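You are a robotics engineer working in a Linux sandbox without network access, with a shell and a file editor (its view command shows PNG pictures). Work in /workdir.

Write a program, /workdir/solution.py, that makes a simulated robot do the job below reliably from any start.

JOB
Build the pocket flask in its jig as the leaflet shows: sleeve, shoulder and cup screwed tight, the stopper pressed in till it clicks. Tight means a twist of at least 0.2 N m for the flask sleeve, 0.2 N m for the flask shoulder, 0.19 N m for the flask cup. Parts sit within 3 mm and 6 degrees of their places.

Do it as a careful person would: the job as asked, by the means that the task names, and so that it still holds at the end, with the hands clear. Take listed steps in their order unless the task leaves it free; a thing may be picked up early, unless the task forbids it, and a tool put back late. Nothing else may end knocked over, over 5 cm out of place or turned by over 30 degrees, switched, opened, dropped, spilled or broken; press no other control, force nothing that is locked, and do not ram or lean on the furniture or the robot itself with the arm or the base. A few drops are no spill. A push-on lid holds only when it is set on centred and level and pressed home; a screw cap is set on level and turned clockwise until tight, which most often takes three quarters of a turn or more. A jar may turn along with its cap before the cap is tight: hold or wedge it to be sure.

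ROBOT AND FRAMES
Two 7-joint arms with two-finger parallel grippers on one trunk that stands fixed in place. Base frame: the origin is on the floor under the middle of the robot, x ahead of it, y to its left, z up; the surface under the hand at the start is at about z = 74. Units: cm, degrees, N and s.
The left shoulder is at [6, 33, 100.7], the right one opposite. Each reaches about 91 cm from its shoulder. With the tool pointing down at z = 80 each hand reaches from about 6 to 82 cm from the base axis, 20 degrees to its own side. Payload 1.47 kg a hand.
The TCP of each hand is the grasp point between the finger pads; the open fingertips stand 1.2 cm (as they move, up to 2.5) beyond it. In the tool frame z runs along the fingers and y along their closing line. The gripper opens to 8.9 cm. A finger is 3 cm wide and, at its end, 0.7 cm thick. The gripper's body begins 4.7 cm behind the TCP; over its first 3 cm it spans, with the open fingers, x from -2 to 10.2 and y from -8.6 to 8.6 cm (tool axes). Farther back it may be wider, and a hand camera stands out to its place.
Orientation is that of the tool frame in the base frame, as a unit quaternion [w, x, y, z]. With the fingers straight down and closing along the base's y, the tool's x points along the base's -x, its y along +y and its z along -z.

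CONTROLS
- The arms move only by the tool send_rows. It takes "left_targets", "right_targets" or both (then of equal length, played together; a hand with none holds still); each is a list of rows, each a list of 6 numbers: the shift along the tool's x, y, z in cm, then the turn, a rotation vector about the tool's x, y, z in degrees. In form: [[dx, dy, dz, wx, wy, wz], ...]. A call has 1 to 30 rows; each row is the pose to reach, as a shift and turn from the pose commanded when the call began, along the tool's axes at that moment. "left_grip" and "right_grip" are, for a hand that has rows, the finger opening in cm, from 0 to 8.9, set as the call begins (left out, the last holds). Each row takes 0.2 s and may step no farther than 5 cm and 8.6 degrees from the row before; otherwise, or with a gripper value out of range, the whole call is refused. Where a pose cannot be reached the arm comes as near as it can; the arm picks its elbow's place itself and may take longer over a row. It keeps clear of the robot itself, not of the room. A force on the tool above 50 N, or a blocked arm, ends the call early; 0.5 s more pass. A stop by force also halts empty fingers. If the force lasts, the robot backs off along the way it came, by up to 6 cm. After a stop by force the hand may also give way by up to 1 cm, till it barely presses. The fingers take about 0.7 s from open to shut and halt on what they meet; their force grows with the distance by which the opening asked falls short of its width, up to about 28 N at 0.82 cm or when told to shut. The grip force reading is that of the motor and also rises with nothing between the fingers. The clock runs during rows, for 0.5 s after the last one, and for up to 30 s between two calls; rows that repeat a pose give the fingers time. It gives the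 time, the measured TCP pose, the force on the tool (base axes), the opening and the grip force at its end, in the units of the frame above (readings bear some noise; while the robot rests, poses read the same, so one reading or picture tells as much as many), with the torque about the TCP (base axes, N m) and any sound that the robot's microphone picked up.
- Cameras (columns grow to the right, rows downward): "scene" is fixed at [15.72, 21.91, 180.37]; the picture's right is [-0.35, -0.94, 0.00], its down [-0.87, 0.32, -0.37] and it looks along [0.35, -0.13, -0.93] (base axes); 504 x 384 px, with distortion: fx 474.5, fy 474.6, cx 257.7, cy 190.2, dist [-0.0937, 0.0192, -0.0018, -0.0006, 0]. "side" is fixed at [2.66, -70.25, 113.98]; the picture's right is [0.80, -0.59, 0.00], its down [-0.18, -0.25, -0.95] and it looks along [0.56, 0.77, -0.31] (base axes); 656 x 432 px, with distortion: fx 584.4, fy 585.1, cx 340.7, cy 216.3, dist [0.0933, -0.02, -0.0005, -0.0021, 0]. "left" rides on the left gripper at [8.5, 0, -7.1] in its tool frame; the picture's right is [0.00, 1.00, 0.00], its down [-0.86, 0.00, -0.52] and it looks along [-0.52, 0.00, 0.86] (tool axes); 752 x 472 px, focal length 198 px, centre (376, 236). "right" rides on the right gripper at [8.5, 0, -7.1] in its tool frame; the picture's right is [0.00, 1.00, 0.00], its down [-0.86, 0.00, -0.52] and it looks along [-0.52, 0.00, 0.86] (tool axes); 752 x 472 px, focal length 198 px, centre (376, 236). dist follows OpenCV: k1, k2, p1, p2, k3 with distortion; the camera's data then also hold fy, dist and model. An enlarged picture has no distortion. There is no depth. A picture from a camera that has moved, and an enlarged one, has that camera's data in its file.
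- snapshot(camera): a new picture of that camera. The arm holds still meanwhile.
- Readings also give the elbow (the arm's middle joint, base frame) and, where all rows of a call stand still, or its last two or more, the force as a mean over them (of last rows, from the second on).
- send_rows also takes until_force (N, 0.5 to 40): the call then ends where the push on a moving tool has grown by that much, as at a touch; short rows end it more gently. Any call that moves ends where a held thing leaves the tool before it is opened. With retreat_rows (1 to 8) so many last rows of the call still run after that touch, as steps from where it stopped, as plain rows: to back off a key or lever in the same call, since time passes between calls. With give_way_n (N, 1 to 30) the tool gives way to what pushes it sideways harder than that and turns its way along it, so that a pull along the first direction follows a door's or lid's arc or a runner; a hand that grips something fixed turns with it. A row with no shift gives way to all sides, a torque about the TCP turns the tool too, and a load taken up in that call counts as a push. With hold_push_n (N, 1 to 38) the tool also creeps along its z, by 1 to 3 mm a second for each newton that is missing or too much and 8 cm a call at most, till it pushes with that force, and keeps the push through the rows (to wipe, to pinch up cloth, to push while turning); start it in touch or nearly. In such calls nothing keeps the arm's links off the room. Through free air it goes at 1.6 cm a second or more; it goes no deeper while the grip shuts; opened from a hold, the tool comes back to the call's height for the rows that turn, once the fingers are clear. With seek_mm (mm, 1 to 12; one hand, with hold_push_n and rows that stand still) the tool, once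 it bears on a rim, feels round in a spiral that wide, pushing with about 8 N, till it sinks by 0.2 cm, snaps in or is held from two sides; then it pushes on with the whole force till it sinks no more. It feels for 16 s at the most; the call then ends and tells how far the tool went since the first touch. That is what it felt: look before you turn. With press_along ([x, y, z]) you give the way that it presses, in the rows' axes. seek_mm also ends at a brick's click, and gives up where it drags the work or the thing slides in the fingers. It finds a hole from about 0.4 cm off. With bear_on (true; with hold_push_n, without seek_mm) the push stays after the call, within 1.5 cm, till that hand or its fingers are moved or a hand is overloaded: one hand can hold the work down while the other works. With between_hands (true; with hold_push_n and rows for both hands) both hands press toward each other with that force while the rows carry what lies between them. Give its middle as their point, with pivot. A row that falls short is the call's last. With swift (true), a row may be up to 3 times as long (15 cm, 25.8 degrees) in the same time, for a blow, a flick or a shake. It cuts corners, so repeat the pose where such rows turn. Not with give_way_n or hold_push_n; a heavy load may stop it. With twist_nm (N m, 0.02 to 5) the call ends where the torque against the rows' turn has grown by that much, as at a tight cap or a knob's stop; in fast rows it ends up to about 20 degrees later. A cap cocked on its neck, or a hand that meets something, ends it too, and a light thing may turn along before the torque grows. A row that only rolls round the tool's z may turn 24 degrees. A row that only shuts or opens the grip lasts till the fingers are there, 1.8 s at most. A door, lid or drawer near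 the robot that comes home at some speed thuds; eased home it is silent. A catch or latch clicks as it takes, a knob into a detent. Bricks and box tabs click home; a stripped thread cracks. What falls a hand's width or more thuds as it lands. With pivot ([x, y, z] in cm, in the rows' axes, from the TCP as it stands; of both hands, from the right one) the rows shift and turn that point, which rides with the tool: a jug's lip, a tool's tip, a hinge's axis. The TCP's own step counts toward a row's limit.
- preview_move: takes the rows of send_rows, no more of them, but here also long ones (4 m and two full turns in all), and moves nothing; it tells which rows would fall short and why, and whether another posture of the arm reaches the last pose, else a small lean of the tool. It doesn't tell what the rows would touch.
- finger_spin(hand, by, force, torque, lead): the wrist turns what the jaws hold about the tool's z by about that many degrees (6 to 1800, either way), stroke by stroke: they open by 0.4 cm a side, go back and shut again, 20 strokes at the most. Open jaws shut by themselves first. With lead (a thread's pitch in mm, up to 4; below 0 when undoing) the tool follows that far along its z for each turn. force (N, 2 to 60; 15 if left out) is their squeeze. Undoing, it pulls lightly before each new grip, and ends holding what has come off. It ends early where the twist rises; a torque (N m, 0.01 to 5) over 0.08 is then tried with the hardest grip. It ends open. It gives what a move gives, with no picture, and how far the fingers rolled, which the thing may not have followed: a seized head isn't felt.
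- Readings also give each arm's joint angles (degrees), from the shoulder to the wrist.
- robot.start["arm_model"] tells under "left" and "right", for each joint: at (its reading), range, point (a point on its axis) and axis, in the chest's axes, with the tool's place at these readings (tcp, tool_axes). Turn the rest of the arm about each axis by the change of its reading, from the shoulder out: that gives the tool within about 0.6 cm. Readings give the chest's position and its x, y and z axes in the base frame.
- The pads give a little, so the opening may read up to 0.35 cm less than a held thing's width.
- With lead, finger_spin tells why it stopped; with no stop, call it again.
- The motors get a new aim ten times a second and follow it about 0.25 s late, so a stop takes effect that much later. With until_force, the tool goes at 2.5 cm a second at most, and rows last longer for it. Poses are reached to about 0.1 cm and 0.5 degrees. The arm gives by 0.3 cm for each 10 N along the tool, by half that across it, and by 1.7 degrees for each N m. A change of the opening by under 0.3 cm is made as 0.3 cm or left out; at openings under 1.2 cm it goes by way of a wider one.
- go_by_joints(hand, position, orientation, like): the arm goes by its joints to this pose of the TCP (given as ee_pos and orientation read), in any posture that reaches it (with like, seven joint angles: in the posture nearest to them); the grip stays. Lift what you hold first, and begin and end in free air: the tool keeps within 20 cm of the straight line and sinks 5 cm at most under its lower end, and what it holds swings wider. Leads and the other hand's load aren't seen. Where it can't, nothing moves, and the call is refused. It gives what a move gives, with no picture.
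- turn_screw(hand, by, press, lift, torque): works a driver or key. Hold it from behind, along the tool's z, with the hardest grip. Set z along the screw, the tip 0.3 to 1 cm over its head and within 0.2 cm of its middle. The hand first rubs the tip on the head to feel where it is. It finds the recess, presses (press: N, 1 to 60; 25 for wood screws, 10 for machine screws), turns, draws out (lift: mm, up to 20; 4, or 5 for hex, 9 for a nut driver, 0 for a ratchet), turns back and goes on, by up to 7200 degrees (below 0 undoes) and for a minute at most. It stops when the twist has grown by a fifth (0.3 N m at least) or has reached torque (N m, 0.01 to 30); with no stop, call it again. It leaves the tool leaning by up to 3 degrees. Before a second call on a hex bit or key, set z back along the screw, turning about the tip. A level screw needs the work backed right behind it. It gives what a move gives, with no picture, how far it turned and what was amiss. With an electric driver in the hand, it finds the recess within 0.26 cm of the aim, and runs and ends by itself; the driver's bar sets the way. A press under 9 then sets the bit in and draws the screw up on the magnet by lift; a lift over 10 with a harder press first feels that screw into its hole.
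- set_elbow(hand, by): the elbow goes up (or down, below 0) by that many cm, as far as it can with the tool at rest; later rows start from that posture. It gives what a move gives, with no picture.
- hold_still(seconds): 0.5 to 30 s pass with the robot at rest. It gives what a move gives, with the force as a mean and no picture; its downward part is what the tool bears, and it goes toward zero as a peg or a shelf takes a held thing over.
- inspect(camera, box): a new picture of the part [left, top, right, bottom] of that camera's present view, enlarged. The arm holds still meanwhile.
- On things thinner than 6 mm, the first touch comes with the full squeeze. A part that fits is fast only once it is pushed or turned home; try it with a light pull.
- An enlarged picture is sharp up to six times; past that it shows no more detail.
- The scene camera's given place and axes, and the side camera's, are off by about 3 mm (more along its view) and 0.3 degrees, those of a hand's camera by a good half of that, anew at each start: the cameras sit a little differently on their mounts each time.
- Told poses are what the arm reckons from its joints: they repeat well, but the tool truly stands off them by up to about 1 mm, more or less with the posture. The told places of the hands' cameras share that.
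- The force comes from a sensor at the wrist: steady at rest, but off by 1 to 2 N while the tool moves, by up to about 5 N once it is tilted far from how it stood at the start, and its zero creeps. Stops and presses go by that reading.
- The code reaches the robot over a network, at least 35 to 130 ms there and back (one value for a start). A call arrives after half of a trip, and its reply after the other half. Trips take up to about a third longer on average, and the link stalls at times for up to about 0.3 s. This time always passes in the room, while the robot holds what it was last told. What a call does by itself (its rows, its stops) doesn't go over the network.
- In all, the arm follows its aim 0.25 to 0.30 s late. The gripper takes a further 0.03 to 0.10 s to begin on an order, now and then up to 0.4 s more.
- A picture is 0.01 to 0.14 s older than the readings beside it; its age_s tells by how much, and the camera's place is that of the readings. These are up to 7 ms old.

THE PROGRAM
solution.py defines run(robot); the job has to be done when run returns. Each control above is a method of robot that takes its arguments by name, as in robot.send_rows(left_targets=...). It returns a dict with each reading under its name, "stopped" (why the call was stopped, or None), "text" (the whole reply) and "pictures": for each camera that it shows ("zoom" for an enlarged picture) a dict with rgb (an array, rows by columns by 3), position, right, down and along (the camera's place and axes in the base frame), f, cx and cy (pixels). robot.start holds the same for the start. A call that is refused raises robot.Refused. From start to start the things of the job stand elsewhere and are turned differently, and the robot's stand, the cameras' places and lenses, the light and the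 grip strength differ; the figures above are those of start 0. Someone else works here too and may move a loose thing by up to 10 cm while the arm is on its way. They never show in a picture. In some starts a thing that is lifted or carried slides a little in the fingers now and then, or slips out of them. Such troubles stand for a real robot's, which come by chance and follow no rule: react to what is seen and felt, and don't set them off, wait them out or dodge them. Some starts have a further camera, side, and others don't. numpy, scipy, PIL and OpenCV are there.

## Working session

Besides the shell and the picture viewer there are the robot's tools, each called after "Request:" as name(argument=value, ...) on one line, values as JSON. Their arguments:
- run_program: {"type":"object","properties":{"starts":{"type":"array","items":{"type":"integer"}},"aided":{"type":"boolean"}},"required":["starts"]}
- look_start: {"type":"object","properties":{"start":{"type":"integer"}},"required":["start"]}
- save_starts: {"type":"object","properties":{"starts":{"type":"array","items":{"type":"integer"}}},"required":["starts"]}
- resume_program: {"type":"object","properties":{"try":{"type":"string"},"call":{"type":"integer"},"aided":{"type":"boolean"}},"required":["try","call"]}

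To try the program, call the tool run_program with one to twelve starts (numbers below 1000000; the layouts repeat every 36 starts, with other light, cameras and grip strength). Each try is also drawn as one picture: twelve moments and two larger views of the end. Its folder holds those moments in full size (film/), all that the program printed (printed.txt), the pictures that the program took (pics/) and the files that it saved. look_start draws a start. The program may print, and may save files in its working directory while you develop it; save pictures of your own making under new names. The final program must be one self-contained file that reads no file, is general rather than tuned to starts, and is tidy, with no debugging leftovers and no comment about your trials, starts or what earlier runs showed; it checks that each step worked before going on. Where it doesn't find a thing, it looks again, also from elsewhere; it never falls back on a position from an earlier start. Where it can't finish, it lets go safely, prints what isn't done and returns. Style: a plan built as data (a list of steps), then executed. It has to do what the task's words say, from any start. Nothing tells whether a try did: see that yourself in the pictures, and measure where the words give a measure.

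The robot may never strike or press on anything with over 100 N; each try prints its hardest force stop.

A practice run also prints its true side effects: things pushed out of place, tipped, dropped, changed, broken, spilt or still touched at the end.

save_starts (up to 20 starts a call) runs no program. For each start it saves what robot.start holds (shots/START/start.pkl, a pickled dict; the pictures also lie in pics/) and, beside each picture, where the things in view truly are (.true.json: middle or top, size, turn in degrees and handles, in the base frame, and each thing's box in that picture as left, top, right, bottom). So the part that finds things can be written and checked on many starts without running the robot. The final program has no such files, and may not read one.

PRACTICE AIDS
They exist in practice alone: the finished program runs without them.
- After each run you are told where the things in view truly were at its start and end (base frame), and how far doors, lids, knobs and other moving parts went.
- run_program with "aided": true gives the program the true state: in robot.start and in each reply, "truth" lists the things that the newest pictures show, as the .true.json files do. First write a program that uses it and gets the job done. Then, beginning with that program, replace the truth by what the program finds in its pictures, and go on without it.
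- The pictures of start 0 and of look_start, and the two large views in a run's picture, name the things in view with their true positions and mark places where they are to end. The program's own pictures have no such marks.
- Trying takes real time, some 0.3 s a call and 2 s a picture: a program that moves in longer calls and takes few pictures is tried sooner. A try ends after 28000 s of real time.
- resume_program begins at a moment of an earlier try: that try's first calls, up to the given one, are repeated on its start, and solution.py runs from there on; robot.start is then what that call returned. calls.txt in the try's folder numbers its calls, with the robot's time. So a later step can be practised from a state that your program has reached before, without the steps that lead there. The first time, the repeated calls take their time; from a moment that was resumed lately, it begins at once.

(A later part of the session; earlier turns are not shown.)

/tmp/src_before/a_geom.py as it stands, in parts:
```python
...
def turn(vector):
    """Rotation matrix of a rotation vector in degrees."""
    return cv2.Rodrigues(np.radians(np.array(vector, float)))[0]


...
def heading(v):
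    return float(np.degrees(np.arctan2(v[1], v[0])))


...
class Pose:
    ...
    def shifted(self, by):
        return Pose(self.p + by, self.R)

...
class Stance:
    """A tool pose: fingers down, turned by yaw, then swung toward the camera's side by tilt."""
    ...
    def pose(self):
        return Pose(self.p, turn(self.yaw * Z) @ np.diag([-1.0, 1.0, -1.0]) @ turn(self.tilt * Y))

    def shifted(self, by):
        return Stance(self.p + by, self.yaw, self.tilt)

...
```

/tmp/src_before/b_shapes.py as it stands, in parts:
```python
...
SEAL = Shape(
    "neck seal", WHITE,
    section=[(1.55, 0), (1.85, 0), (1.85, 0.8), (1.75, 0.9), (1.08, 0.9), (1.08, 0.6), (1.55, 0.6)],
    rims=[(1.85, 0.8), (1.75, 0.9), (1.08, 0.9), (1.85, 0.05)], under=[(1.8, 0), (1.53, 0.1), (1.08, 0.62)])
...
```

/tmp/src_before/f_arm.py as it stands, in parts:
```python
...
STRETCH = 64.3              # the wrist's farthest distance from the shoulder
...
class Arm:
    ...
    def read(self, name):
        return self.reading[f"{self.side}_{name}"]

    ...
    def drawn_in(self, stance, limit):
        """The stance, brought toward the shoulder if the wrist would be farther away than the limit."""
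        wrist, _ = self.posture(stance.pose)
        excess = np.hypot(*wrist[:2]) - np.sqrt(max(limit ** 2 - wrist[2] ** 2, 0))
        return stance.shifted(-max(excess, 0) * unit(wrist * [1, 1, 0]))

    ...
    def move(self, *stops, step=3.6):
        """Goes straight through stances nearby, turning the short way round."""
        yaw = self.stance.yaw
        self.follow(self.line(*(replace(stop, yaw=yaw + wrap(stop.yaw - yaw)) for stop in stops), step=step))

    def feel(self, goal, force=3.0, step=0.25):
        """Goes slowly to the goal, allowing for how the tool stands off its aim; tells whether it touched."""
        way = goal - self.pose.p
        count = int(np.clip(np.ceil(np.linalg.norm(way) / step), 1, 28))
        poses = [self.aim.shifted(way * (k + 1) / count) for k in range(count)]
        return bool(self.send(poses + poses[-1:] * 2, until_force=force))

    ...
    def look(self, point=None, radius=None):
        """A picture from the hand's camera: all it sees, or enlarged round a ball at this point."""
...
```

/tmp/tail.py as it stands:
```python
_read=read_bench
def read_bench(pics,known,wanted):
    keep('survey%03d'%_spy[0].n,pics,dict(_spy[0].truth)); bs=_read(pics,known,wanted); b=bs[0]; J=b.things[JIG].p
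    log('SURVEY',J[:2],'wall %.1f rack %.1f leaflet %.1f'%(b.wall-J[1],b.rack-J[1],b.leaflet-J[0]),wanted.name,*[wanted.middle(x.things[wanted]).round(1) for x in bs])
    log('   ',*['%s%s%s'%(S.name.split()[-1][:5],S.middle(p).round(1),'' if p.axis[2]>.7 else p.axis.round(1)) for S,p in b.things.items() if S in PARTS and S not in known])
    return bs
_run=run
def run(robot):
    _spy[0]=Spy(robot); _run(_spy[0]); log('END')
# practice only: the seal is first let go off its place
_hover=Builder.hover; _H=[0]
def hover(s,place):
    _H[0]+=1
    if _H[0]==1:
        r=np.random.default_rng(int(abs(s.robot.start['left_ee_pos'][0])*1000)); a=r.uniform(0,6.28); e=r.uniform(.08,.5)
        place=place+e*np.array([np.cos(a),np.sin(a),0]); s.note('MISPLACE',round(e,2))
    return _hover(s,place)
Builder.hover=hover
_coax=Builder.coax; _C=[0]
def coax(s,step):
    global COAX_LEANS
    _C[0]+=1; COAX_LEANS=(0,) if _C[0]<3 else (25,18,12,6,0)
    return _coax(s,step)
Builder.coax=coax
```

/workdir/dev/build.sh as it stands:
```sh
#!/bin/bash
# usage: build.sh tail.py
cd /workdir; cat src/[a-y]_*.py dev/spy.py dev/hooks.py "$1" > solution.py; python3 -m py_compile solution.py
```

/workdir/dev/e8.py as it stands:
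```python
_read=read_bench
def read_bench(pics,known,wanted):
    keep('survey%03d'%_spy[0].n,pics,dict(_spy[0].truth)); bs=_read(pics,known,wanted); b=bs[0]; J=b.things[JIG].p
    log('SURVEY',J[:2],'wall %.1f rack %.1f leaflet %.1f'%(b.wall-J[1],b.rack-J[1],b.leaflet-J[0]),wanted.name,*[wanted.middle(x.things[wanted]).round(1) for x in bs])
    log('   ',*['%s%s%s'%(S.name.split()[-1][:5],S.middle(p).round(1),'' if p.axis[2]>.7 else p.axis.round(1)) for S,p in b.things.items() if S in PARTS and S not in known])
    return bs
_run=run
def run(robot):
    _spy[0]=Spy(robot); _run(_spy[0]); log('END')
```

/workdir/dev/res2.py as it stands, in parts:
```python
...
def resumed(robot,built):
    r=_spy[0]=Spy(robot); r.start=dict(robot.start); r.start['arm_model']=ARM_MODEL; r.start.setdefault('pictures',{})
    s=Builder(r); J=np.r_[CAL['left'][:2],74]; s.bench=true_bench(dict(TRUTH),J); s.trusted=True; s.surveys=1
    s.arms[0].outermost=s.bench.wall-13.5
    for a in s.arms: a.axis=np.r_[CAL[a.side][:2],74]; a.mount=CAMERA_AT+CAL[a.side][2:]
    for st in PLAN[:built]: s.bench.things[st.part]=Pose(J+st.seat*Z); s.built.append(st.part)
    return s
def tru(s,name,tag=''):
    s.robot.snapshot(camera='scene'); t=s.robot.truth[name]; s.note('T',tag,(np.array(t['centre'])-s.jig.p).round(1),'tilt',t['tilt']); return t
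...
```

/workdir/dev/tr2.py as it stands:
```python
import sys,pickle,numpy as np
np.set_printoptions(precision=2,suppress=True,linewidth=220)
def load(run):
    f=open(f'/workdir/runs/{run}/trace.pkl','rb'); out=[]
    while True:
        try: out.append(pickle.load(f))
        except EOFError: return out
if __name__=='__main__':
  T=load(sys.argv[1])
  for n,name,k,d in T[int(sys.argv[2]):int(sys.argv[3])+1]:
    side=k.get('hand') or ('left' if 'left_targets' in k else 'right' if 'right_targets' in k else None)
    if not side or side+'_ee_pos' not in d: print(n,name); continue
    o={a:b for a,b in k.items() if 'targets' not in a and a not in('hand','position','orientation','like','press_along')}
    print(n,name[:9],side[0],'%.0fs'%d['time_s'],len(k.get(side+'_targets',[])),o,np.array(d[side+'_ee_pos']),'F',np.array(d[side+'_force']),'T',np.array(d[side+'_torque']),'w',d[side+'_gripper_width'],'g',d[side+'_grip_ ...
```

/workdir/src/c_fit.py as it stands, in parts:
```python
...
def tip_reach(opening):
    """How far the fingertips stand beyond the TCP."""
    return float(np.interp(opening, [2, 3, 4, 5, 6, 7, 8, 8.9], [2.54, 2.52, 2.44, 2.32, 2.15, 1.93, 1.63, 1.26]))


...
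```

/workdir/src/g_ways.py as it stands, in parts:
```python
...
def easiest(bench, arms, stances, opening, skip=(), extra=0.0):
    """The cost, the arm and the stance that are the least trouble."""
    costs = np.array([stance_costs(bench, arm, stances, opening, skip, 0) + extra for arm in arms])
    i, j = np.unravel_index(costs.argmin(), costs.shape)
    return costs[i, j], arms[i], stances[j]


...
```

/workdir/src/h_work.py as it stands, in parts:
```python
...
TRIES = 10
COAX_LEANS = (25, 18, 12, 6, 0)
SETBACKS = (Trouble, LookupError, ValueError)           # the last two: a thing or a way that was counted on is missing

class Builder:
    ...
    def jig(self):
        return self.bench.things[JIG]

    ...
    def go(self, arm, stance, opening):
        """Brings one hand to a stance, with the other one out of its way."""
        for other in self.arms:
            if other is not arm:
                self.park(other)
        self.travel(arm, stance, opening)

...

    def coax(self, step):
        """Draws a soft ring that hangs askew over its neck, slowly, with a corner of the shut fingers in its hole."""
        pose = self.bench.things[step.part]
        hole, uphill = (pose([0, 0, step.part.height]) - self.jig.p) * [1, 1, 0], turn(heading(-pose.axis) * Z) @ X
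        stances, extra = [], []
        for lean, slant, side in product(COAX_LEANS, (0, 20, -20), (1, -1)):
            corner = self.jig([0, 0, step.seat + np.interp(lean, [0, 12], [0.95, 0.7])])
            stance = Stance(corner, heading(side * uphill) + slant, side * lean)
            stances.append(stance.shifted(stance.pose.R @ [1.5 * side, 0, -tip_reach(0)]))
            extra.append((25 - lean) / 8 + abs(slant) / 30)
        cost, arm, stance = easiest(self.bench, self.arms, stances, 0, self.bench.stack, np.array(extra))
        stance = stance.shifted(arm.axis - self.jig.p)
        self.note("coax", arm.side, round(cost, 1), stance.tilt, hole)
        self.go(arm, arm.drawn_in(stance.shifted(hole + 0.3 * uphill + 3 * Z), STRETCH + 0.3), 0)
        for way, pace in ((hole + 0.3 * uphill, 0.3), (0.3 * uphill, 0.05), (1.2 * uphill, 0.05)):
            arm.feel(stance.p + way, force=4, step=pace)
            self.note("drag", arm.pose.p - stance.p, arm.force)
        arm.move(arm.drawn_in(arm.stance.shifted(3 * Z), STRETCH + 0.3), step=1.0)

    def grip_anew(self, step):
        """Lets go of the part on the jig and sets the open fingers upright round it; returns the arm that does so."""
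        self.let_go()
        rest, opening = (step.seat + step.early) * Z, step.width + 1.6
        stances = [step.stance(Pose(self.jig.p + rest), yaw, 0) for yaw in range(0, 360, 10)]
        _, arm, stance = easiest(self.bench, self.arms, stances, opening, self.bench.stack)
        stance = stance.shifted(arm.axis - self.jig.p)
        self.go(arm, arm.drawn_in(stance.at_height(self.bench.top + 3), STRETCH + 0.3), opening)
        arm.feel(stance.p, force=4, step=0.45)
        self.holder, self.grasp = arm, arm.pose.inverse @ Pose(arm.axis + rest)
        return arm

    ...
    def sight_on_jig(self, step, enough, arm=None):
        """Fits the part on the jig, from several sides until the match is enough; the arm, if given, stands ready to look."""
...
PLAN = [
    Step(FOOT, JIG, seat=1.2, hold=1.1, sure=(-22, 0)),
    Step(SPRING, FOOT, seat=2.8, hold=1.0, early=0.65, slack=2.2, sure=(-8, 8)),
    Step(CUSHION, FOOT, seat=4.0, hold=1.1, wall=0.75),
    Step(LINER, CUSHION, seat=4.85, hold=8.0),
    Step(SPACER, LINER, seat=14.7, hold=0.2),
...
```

```bash
cd /workdir && sed -n 218,228p runs/040_start257/calls.txt | cut -c1-150; cat > dev/x6.py <<'E'

def run(robot):
    global COAX_LEANS
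    COAX_LEANS=(0,)
    s=resumed(robot,6); step=PLAN[6]; t=tru(s,'neck seal','start')
    fit=s.sight_on_jig(step,0.7); s.bench.things[SEAL]=pose=fit.pose
    hole, uphill = (pose([0, 0, step.part.height]) - s.jig.p) * [1, 1, 0], turn(heading(-pose.axis) * Z) @ X
    stances, extra = [], []
    for lean, slant, side in product(COAX_LEANS, (0, 20, -20), (1, -1)):
        corner = s.jig([0, 0, step.seat + np.interp(lean, [0, 12], [0.95, 0.7])])
        stance = Stance(corner, heading(side * uphill) + slant, side * lean)
        stances.append(stance.shifted(stance.pose.R @ [1.5 * side, 0, -tip_reach(0)]))
        extra.append((25 - lean) / 8 + abs(slant) / 30)
    cost, arm, stance = easiest(s.bench, s.arms, stances, 0, s.bench.stack, np.array(extra))
    stance = stance.shifted(arm.axis - s.jig.p)
    s.go(arm, arm.drawn_in(stance.shifted(hole + 0.3 * uphill + 3 * Z), STRETCH + 0.3), 0)
    arm.feel(stance.p + hole + 0.3 * uphill, force=4, step=0.3); tru(s,'neck seal','down')
    for u in (0.0,0.3,0.6,0.9,1.2,0.9,0.6):
        arm.feel(stance.p + u*uphill, force=4, step=0.05); s.note('drag',u,arm.pose.p-stance.p,arm.force); tru(s,'neck seal','at %.1f'%u)
        z=arm.look(s.jig([0,0,17.3]),3); Image.fromarray(np.asarray(z.rgb).astype('uint8')).save('drag_%03d.png'%s.robot.n)
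    arm.move(arm.drawn_in(arm.stance.shifted(3 * Z), STRETCH + 0.3), step=1.0); tru(s,'neck seal','up')
E
python3 dev/res2.py 040_start257 225 > /tmp/pre.py 2>/tmp/err || (cd dev && python3 res2.py 040_start257 225 > /tmp/pre.py); cat dev/e8.py /tmp/pre.py dev/x6.py > /tmp/tail.py; dev/build.sh /tmp/tail.py; head -c 300 /tmp/pre.py; cat /tmp/err
```

```text
218 544.5 s send_rows
219 547.6 s send_rows
220 553.8 s send_rows
221 558.9 s send_rows
222 560.5 s send_rows
223 563.0 s send_rows
224 563.1 s inspect
225 564.9 s inspect
226 567.4 s send_rows
227 569.4 s send_rows
228 572.7 s send_rows
ARM_MODEL={'left': {'at': [60.63, -19.47, -21.26, 118.28, -7.12, 80.05, -138.29], 'range': [[-175.0, 175.0], [-116.0, 118.0], [-175.0, 175.0], [-3.0, 181.0], [-175.0, 175.0], [-95.0, 178.0], [-175.0, 175.0]], 'point': [[6.0, 33.0, 0.0], [6.0, 33.0, 0.0], [1.21, 41.51, 27.62], [5.13, 38.43, 29.26], [
```

Request:
resume_program(try="040_start257", call=225, aided=true)

```text
start 257: the program ran to its end; ended at 599 s after 31 calls; force stops 0; side effects: none; picture: runs/041_start257/film.png
truly, at the start (base frame, cm): flask foot middle [54.0, -9.8, 75.6], turned -118.0 degrees; foot spring middle [43.2, 0.8, 74.8], turned -127.0 degrees; liner cushion middle [68.8, 9.2, 75.1], turned -134.0 degrees; slim glass liner middle [66.0, -3.0, 80.2], turned 99.0 degrees; spacer ring middle [43.6, 25.5, 74.6], turned 97.0 degrees; neck seal middle [69.9, -18.4, 74.4], turned 30.0 degrees; carrying ring middle [62.5, -20.6, 76.3], turned -90.0 degrees; inner beaker middle [44.7, -30.6, 75.3], turned 13.0 degrees; flask sleeve middle [42.8, 13.5, 76.9], turned -46.0 degrees; flask shoulder middle [41.2, -11.4, 76.0], turned -97.0 degrees; flask stopper middle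 [55.6, 17.2, 75.3], turned 172.0 degrees; flask cup middle [65.1, -32.4, 76.0], turned -132.0 degrees; temperature probe middle [37.7, -46.4, 74.7], turned 0.0 degrees; temperature probe middle [45.7, -46.4, 74.7], turned 0.0 degrees; temperature probe middle [41.7, -47.6, 74.7], turned 0.0 degrees; temperature probe middle [49.7, -47.6, 74.7], turned 0.0 degrees
truly, at the end (base frame, cm): flask foot middle [56.5, 4.0, 76.8], turned -90.0 degrees; foot spring middle [56.5, 3.9, 77.6], turned -125.0 degrees; liner cushion middle [56.5, 3.9, 79.1], turned -135.0 degrees; slim glass liner middle [56.6, 3.9, 85.1], turned 98.0 degrees; spacer ring middle [56.6, 4.0, 89.3], turned 98.0 degrees; neck seal middle [56.6, 3.9, 91.2], turned 25.0 degrees; carrying ring middle [62.5, -20.6, 76.3], turned -90.0 degrees; inner beaker middle [44.7, -30.6, 75.3], turned 13.0 degrees; flask sleeve middle [56.5, 4.0, 84.1], turned 99.0 degrees; flask shoulder middle [41.2, -11.4, 76.0], turned -97.0 degrees; flask stopper middle [55.6, 17.2, 75.3], turned 172.0 degrees; flask cup middle [65.1, -32.4, 76.0], turned -132.0 degrees; leaflet middle [85.0, 3.5, 87.3], turned -87.0 degrees; temperature probe middle [45.7, -46.4, 74.7], turned 0.0 degrees; test flask middle [64.5, -50.0, 83.9], turned -90.0 degrees; temperature probe middle [53.7, -46.4, 74.7], turned 0.0 degrees
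```

```bash
cd /workdir && cut -c1-170 runs/041_start257/log.txt; ls runs/041_start257/*.png; python3 - <<'P'
import glob
from PIL import Image
fs=sorted(glob.glob('/workdir/runs/041_start257/drag_*.png'))
ims=[Image.open(f).resize((400,251)) for f in fs]
W=Image.new('RGB',(1600,502))
for i,im in enumerate(ims): W.paste(im,((i%4)*400,(i//4)*251))
W.save('/workdir/m.png')
P
```

```text
 [1 565s] T start [ 0.1  0.5 17.4] tilt 19
    fit k001_004_neck_seal_sight_on_jig moved [ 0.043 -0.05  -0.052] tilt 4.9 yaw 0.0 match 0.43
 [4 568s] check [0.044 0.353 0.182] 22.6 1.0 0.89
 [8 577s] T down [ 0.1  0.5 17.4] tilt 19
 [9 580s] drag 0.0 [ 0.049 -0.043  0.02 ] [ 0.22  0.29 -0.16]
 [10 580s] T at 0.0 [ 0.1  0.5 17.4] tilt 19
 [12 582s] drag 0.3 [ 0.009 -0.323  0.03 ] [-0.01  0.15 -0.14]
 [13 582s] T at 0.3 [ 0.1  0.4 17.5] tilt 19
 [15 585s] drag 0.6 [ 0.009 -0.523 -0.08 ] [ 0.08  0.35 -0.03]
 [16 585s] T at 0.6 [ 0.1  0.3 17.5] tilt 18
 [18 588s] drag 0.9 [ 0.049 -0.873 -0.   ] [-0.05  0.45  0.04]
 [19 588s] T at 0.9 [ 0.1 -0.  17.5] tilt 17
 [21 591s] drag 1.2 [ 0.129 -1.193 -0.   ] [ 0.1   0.72 -0.11]
 [22 591s] T at 1.2 [ 0.2 -0.3 17.6] tilt 15
 [24 594s] drag 0.9 [ 0.049 -0.953  0.01 ] [ 0.3   0.65 -0.12]
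 [25 594s] T at 0.9 [ 0.1 -0.1 17.6] tilt 17
 [27 597s] drag 0.6 [ 0.029 -0.663 -0.01 ] [0.01 0.08 0.21]
 [28 597s] T at 0.6 [ 0.2 -0.  17.2] tilt 0
 [31 599s] T up [ 0.2 -0.  17.2] tilt 0
runs/041_start257/drag_011.png
runs/041_start257/drag_014.png
runs/041_start257/drag_017.png
runs/041_start257/drag_020.png
runs/041_start257/drag_023.png
runs/041_start257/drag_026.png
runs/041_start257/drag_029.png
runs/041_start257/film.png
```

View /workdir/m.png

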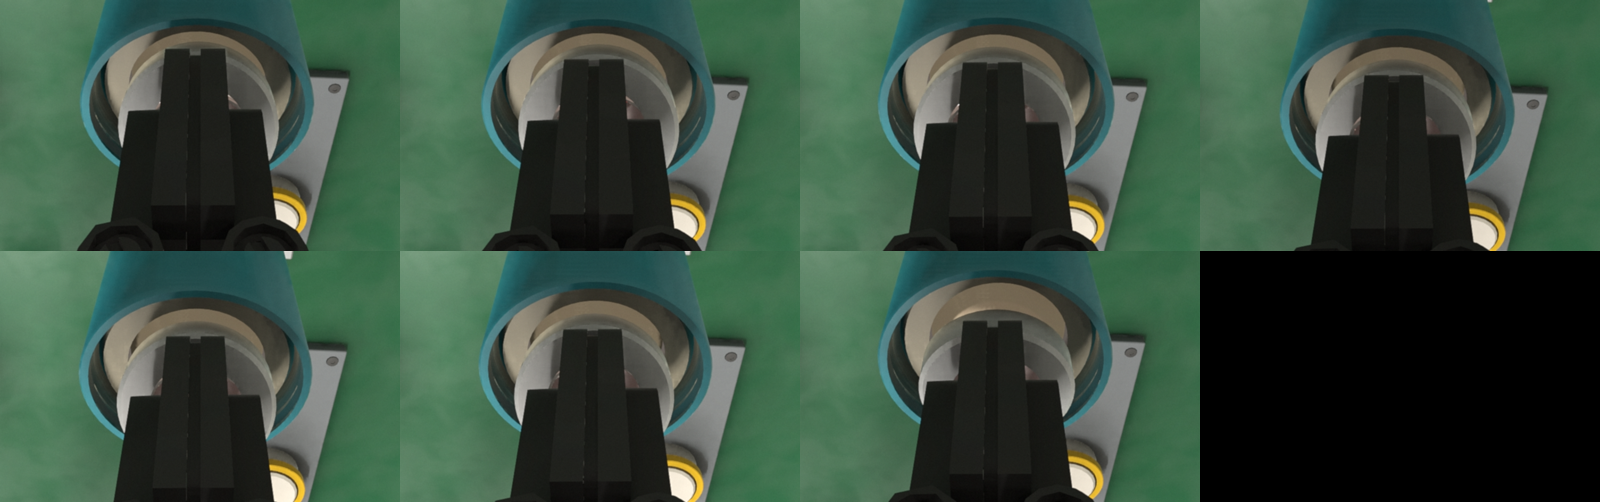

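```bash
cd /workdir && python3 - <<'P'
import sys; sys.path.insert(0,'dev')
from ed import *
s=open('src/h_work.py').read()
a=s.index('    def coax(self, step):'); b=s.index('    def grip_anew(self, step):')
new='''    def coax(self, step):
        """Draws a soft ring that hangs askew over its neck with the shut fingers' edge, then eases off to let it drop."""
        pose = self.bench.things[step.part]
        hole, uphill = (pose([0, 0, step.part.height]) - self.jig.p) * [1, 1, 0], turn(heading(-pose.axis) * Z) @ X
        stances, extra = [], []
        for slant, side in product((0, 20, -20), (1, -1)):
            stance = Stance(self.jig([0, 0, step.seat + 0.95]), heading(side * uphill) + slant)
            stances.append(stance.shifted(stance.pose.R @ [1.5 * side, 0, -tip_reach(0)]))
            extra.append(abs(slant) / 30)
        _, arm, stance = easiest(self.bench, self.arms, stances, 0, self.bench.stack, np.array(extra))
        stance = stance.shifted(arm.axis - self.jig.p)
        self.note("coax", arm.side, hole)
        self.go(arm, arm.drawn_in(stance.shifted(hole + 0.3 * uphill + 3 * Z), STRETCH + 0.3), 0)
        arm.feel(stance.p + hole + 0.3 * uphill, force=4, step=0.3)
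        for along in (0.3, 1.15, 0.5):
            arm.feel(stance.p + along * uphill, force=4, step=0.05)
            self.note("drag", arm.pose.p - stance.p, arm.force)
        arm.move(arm.drawn_in(arm.stance.shifted(3 * Z), STRETCH + 0.3), step=1.0)

'''
s=s[:a]+new+s[b:]
s=s.replace('COAX_LEANS = (25, 18, 12, 6, 0)\n','')
open('src/h_work.py','w').write(s)
P
sed -n 270,300p src/h_work.py; cat src/a_geom.py src/b_shapes.py
```

```text
        lean = np.degrees(np.arcsin(self.held.axis @ turn(now.yaw * Z) @ -X))
        stance = Stance(np.zeros(3), now.yaw + turn_by, now.tilt + lean)
        return stance.shifted(place - stance.pose.R @ self.grasp.p)

    def put_down(self, way):
        """Sets the held part down on the bench at the way's goal."""
        arm, step, goal = way.arm, way.step, way.goal
        stance = step.stance(goal, way.put_yaw, way.lean)
        self.travel(arm, stance.shifted(4 * Z))
        with suppress(Trouble):
            self.sight_held()
        if goal.axis[2] > 0.99:
            stance = self.level(goal.p)
        arm.move(stance.shifted(3 * Z), step=1.5)
        arm.feel(stance.p - (0 if step.soft else 0.2 if step.fallen else 0.6) * Z, step=0.2)
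        self.let_go()
        self.bench.things[step.part] = Pose(goal.p, upright(self.bench.things[step.part])) if goal.axis[2] > 0.99 else goal

    def carry(self, way):
        if way.arm:
            self.pick(way)
            self.put_down(way)

    def with_room(self, part, steps, plan_way):
        """The way that plan_way(bench) gives, if need be after moving a neighbour of the part away."""
        way = plan_way(self.bench)
        other = way.cost > 8 and in_the_way(self.bench, part, steps, plan_way)
        if not other:
            return way
        self.carry(choose_way(self.bench, self.arms, other, spots_beside(self.bench, self.arms, other.part, 4)))
        return plan_way(self.bench)
"""Builds the pocket flask in its jig, in the leaflet's order. Units: cm, degrees, N, N m."""
from contextlib import suppress
from dataclasses import dataclass, field, replace
from functools import cache, cached_property
from itertools import product

import cv2
import numpy as np
from scipy import ndimage
from scipy.optimize import least_squares
from scipy.spatial.transform import Rotation

X, Y, Z = np.eye(3)
BENCH = 74.0


class Trouble(Exception):
    """A step did not go as meant; it may be tried again."""


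class Unseen(Trouble):
    def __init__(self, part):
        super().__init__(f"the {part.name} does not show where it was looked for")


# ---------------------------------------------------------------- geometry

def turn(vector):
    """Rotation matrix of a rotation vector in degrees."""
    return cv2.Rodrigues(np.radians(np.array(vector, float)))[0]


def unit(v):
    return v / np.maximum(np.linalg.norm(v, axis=-1, keepdims=True), 1e-9)


def wrap(angle, period=360):
    return (angle + period / 2) % period - period / 2


def heading(v):
    return float(np.degrees(np.arctan2(v[1], v[0])))


def angle_between(a, b):
    return float(np.degrees(np.arccos(np.clip(unit(a) @ unit(b), -1, 1))))


def span(reach, step):
    """Even steps from -reach to reach, with zero among them."""
    return step * np.arange(-int(reach / step), int(reach / step) + 1)


def compass(count):
    """So many level directions, evenly spread."""
    angles = np.linspace(0, 2 * np.pi, count, endpoint=False)
    return np.c_[np.cos(angles), np.sin(angles), np.zeros(count)]


@dataclass(frozen=True, eq=False)
class Pose:
    p: np.ndarray
    R: np.ndarray = field(default_factory=lambda: np.eye(3))

    def __call__(self, points):
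        return np.asarray(points, float) @ self.R.T + self.p

    def __matmul__(self, other):
        return Pose(self(other.p), self.R @ other.R)

    @property
    def inverse(self):
        return Pose(-self.p @ self.R, self.R.T)

    @property
    def axis(self):
        return self.R[:, 2]

    def shifted(self, by):
        return Pose(self.p + by, self.R)

    def turned(self, vector, about):
        rotation = turn(vector)
        return Pose(about + rotation @ (self.p - about), rotation @ self.R)


def lies(pose):
    return abs(pose.axis[2]) < 0.7


def upright(pose):
    """The axes of a part that stands upright and faces the same way."""
    return turn(heading(pose.R[:, 0]) * Z)


@dataclass(frozen=True, eq=False)
class Stance:
    """A tool pose: fingers down, turned by yaw, then swung toward the camera's side by tilt."""
    p: np.ndarray
    yaw: float
    tilt: float = 0.0

    @cached_property
    def pose(self):
        return Pose(self.p, turn(self.yaw * Z) @ np.diag([-1.0, 1.0, -1.0]) @ turn(self.tilt * Y))

    def shifted(self, by):
        return Stance(self.p + by, self.yaw, self.tilt)

    def at_height(self, z):
        return self.shifted((z - self.p[2]) * Z)


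# ---------------------------------------------------------------- the things on the bench

@dataclass(eq=False)
class Shape:
    """A turned body. Its frame has the origin in the middle of its underside and z up."""
    name: str
    colour: tuple
    section: list           # closed half section as (radius, height) corners
    rims: list              # the corners that show as edges in a picture
    walls: list = ()        # pairs of corners whose surface shows as an outline
    lines: list = ()        # straight edges, as pairs of points
    bends: list = ()        # corners that show only where they are part of the outline
    under: list = ()        # more rims, which show when it has fallen over
    lying: float = 90       # its tilt when it lies on its side

    @cached_property
    def radius(self):
        return max(r for r, _ in self.section)

    @cached_property
    def height(self):
        return max(z for _, z in self.section)

    @property
    def long(self):
        return self.height > 3 * self.radius

    @property
    def flat(self):
        return self.height < 0.6 * self.radius

    @cached_property
    def all_round(self):
        """The shape with the edges that show from any side."""
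        def apart(corners, others):
            return [a for a in corners if all(np.hypot(a[0] - b[0], a[1] - b[1]) > 0.11 for b in others)]

        walls = [(a, b) for a, b in zip(self.section, self.section[1:]) if b[1] - a[1] > 0.3]
        rims = [*self.under, *apart(self.rims, self.under)]
        bends = apart([end for wall in walls for end in wall], rims)
        return replace(self, rims=rims, walls=walls, bends=bends) if self.under else self

    @cached_property
    def _filled(self):
        grid = np.zeros((int(self.height * 50) + 5, int(self.radius * 50) + 3), np.uint8)
        cv2.fillPoly(grid, [np.int32(np.round(np.array(self.section) * 50 + [0, 2]))], 1)
        return cv2.erode(grid, np.ones((3, 3), np.uint8)) > 0

    def middle(self, pose):
        return pose([0, 0, self.height / 2])

    def spot(self, pose):
        """The point of the bench under its middle."""
        return np.r_[self.middle(pose)[:2], BENCH]

    def flipped(self, pose):
        """The pose turned end for end."""
        return pose @ Pose(self.height * Z, turn(180 * Y))

    def top(self, pose):
        """The height of its highest point."""
        up = min(abs(pose.axis[2]), 1)
        return self.middle(pose)[2] + up * self.height / 2 + np.sqrt(1 - up ** 2) * self.radius

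    def distance(self, points):
        """How far points in its frame are from the cylinder round it; below 0 inside."""
        out = np.hypot(points[..., 0], points[..., 1]) - self.radius
        up = np.abs(points[..., 2] - self.height / 2) - self.height / 2
        return np.hypot(np.maximum(out, 0), np.maximum(up, 0)) + np.minimum(np.maximum(out, up), 0)

    def hides(self, points, eye):
        """Which of the points this body hides from the eye, both given in its frame."""
        along = np.arange(0.12, np.hypot(2 * self.radius, self.height), 0.05)
        ray = points[:, None] + along[:, None] * unit(eye - points)[:, None]
        rows, columns = self._filled.shape
        row = np.clip(np.round(ray[..., 2] * 50).astype(int) + 2, 0, rows - 1)
        column = np.minimum(np.round(np.hypot(ray[..., 0], ray[..., 1]) * 50).astype(int), columns - 1)
        return self._filled[row, column].any(1)

    def edges(self, eye, gap=0.15):
        """Points and directions of the edges that show from the eye, in the body's frame."""
        points, ways, lines = [], [], list(self.lines)
        for r, z in [*self.rims, *self.bends]:
            outward = compass(max(32, int(2 * np.pi * r / gap)))
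            circle = r * outward + z * Z
            kept = ~self.hides(circle, 2 * circle - eye) if (r, z) in self.bends else slice(None)
            points.append(circle[kept])
            ways.append(np.cross(Z, outward[kept]))
        for (r0, z0), (r1, z1) in self.walls:
            cosine = (r0 + (eye[2] - z0) * (r1 - r0) / (z1 - z0)) / max(np.hypot(*eye[:2]), 1e-6)
            if abs(cosine) < 0.95:
                for a in np.arctan2(eye[1], eye[0]) + np.arccos(cosine) * np.array([-1, 1]):
                    lines.append([(r * np.cos(a), r * np.sin(a), z) for r, z in ((r0, z0), (r1, z1))])
        for a, b in np.array(lines, float):
            count = max(2, int(np.linalg.norm(b - a) / gap))
            points.append(a + np.linspace(0.1, 0.9, count)[:, None] * (b - a))
            ways.append(np.tile(unit(b - a), (count, 1)))
        points, ways = np.concatenate(points), np.concatenate(ways)
        shown = ~self.hides(points, eye)
        return points[shown], ways[shown]

    def skin(self, eye):
        """Points of the surface that face the eye, in the body's frame."""
        corners, points = np.array(self.section), []
        for a, b in zip(corners, np.roll(corners, -1, axis=0)):
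            (dr, dz), count = unit(b - a), int(np.linalg.norm(b - a) + 0.87)
            for r, z in a + np.outer((np.arange(count) + 0.5) / count, b - a):
                outward = compass(int(6 * r) + 4)
                points.append((r * outward + z * Z)[(dz * outward - dr * Z) @ unit(eye) > 0.6])
        points = np.concatenate(points)
        return points[~self.hides(points, eye)]


def resting(shape, spot, toward=0.0, tilt=0.0):
    """The pose of a shape that touches the floor with its middle over a spot, tilted toward this heading."""
    axes = turn(toward * Z) @ turn(tilt * Y)
    lowest = min(z * axes[2, 2] - r * abs(axes[2, 0]) for r, z in shape.section)
    return Pose(spot - lowest * Z - axes[:, 2] * [1, 1, 0] * shape.height / 2, axes)


def hexagon(radius, z):
    corners = radius * compass(6) + z * Z
    return list(zip(corners, np.roll(corners, 1, axis=0)))


BLACK, WHITE, TEAL = (26, 29, 30), (175, 181, 188), (50, 106, 122)

JIG = Shape(
    "jig", WHITE,
    section=[(0, 0), (3.99, 0), (3.99, 2.0), (2.97, 2.0), (2.97, 1.2), (0, 1.2)],
    rims=[(3.99, 2.0)], lines=hexagon(2.955, 2.0))
STAND = Shape(
    "round stand", WHITE,
    section=[(0, 0), (3.03, 0), (3.03, 2.8), (2.45, 2.8), (2.45, 0.8), (0, 0.8)],
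    rims=[(3.03, 2.8), (2.45, 2.8)])
BOSS = Shape("boss for the carrying ring", WHITE, section=[(0, 0), (2.25, 0), (2.25, 2.8), (0, 2.8)], rims=[(2.25, 2.8)])
PEG = Shape("peg", WHITE, section=[(0, 0), (0.75, 0), (0.75, 1.6), (0, 1.6)], rims=[(0.75, 1.6)])
FIXTURES = [JIG, STAND, BOSS, PEG]

FOOT = Shape(
    "flask foot", BLACK,
    section=[(0, 0), (2.48, 0), (2.48, 0.9), (2.88, 0.9), (2.88, 2.2), (2.62, 2.2), (2.62, 3.1), (2.55, 3.2),
             (2.41, 3.2), (2.32, 2.95), (2.32, 1.63), (0.76, 1.63), (0.76, 2.4), (0.55, 2.7), (0, 2.7)],
    rims=[(2.88, 2.2), (2.55, 3.2), (2.41, 3.2), (2.32, 1.63), (0.55, 2.7)], under=[(2.88, 0.9)])
FOOT_HEXAGON = Shape("foot's hexagon", BLACK, FOOT.section, rims=[], lines=hexagon(2.86, 0.1))
SPRING = Shape(
    "foot spring", (95, 108, 110),
    section=[(0.84, 0), (0.98, 0), (0.98, 1.6), (0.84, 1.6)],
    rims=[(0.85, 1.53), (0.95, 1.53), (0.95, 0.2)], walls=[((0.95, 0), (0.95, 1.6))])
COILS = replace(SPRING, rims=[(0.95, z) for z in np.linspace(0.03, 1.57, 12)])
CUSHION = Shape(
    "liner cushion", (78, 37, 35),
    section=[(0, 0), (2.26, 0), (2.26, 0.6), (2.59, 0.6), (2.59, 2.2), (2.39, 2.2), (2.33, 0.8), (0, 0.8)],
    rims=[(2.585, 2.2), (2.39, 2.2), (2.59, 0.6)], walls=[((2.59, 0.6), (2.59, 2.2))], under=[(2.26, 0)])
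LINER = Shape(
    "glass liner", (143, 144, 148),
    section=[(0, 0), (1.9, 0), (2.26, 0.7), (2.26, 9.77), (1.48, 10.8), (1.48, 12.36), (1.33, 12.5), (1.27, 12.5),
             (1.12, 12.36), (1.12, 9), (0, 9)],
    rims=[(1.48, 12.36), (1.12, 12.36)], bends=[(2.26, 9.77), (2.26, 0.7), (1.9, 0)],
    walls=[((2.26, 0.7), (2.26, 9.77)), ((2.26, 9.77), (1.48, 10.8)), ((1.48, 10.8), (1.48, 12.36))])
SPACER = Shape(
    "spacer ring", (166, 166, 156),
    section=[(2.27, 0), (2.62, 0), (2.62, 0.85), (2.445, 1.2), (1.8, 1.2), (1.8, 0.75)],
    rims=[(2.445, 1.2), (1.8, 1.2), (2.62, 0.85), (2.62, 0)], under=[(2.27, 0)])
SLEEVE = Shape(
    "flask sleeve", TEAL,
    section=[(2.8, 0), (2.92, 0), (2.92, 13.3), (2.885, 13.4), (2.67, 13.4), (2.67, 0.3)],
    rims=[(2.885, 13.4), (2.67, 13.4), (2.92, 0.05), (2.8, 0)], walls=[((2.92, 0), (2.92, 13.3))])
SLEEVE_END = Shape("sleeve's end", TEAL, SLEEVE.section, rims=[(2.9, 13.38)], walls=[((2.92, 9), (2.92, 13.3))])
SLEEVE_THREAD = Shape("thread in the sleeve's top", TEAL, SLEEVE.section, rims=[(2.62, 12.8)])
SEAL = Shape(
    "neck seal", WHITE,
    section=[(1.55, 0), (1.85, 0), (1.85, 0.8), (1.75, 0.9), (1.08, 0.9), (1.08, 0.6), (1.55, 0.6)],
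    rims=[(1.85, 0.8), (1.75, 0.9), (1.08, 0.9), (1.85, 0.05)], under=[(1.8, 0), (1.53, 0.1), (1.08, 0.62)])
SHOULDER = Shape(
    "flask shoulder", BLACK,
    section=[(2.34, 0), (2.6, 0), (2.6, 0.8), (2.88, 0.8), (2.88, 1.55), (2.69, 1.83), (2.37, 1.83), (2.37, 3.3),
             (2.28, 3.4), (1.94, 3.4), (1.94, 3.9), (1.83, 4.0), (1.34, 4.0), (1.23, 3.9), (1.23, 1.8), (2.3, 1.7)],
    rims=[(2.88, 1.55), (2.69, 1.83), (2.28, 3.4), (1.94, 3.9), (1.83, 4.0), (1.34, 4.0), (1.23, 3.9)],
    under=[(2.34, 0), (2.56, 0), (2.88, 0.8), (1.23, 1.8)], lying=108)
RING = Shape(
    "carrying ring", (180, 157, 79),
    section=[(2.4, 0), (2.87, 0), (2.87, 0.6), (2.4, 0.6)],
    rims=[(2.87, 0.6), (2.4, 0.6)],
    lines=[((2.9, y, 0.3), (4.2, y, 0.3)) for y in (-1.07, -0.66, 0.66, 1.07)]
    + [((x, -0.5, 0.3), (x, 0.5, 0.3)) for x in (4.52, 4.9)])
RING_LOOP = replace(RING, rims=[])
STOPPER = Shape(
    "flask stopper", (165, 60, 57),
    section=[(0, 0), (1.11, 0), (1.22, 0.14), (1.22, 1.2), (1.6, 1.2), (1.6, 2.48), (1.47, 2.6), (0, 2.6)],
    rims=[(1.6, 2.48), (1.47, 2.6), (1.6, 1.2)], walls=[((1.6, 1.2), (1.6, 2.48))],
    under=[(1.11, 0), (1.22, 0.14), (1.22, 1.2)])
BEAKER = Shape(
    "inner beaker", WHITE,
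    section=[(2.02, 0), (2.21, 0), (2.21, 2.35), (2.11, 2.6), (0, 2.6), (0, 2.38), (1.82, 2.38), (2.02, 2.18)],
    rims=[(2.11, 2.6), (2.21, 0.1)], walls=[((2.21, 0), (2.21, 2.35))], under=[(2.24, 0), (2.03, 0.05), (2.02, 2.18)])
CUP = Shape(
    "flask cup", TEAL,
    section=[(2.42, 0), (2.73, 0), (2.73, 3.65), (2.615, 4.0), (0, 4.0), (0, 3.78), (2.22, 3.78), (2.42, 3.58)],
    rims=[(2.615, 4.0), (2.73, 0.15)], walls=[((2.73, 0), (2.73, 3.65))], under=[(2.74, 0.05), (2.42, 0.06), (2.42, 3.58)])
PARTS = [FOOT, SPRING, CUSHION, LINER, SPACER, SLEEVE, SEAL, SHOULDER, RING, STOPPER, BEAKER, CUP]
```

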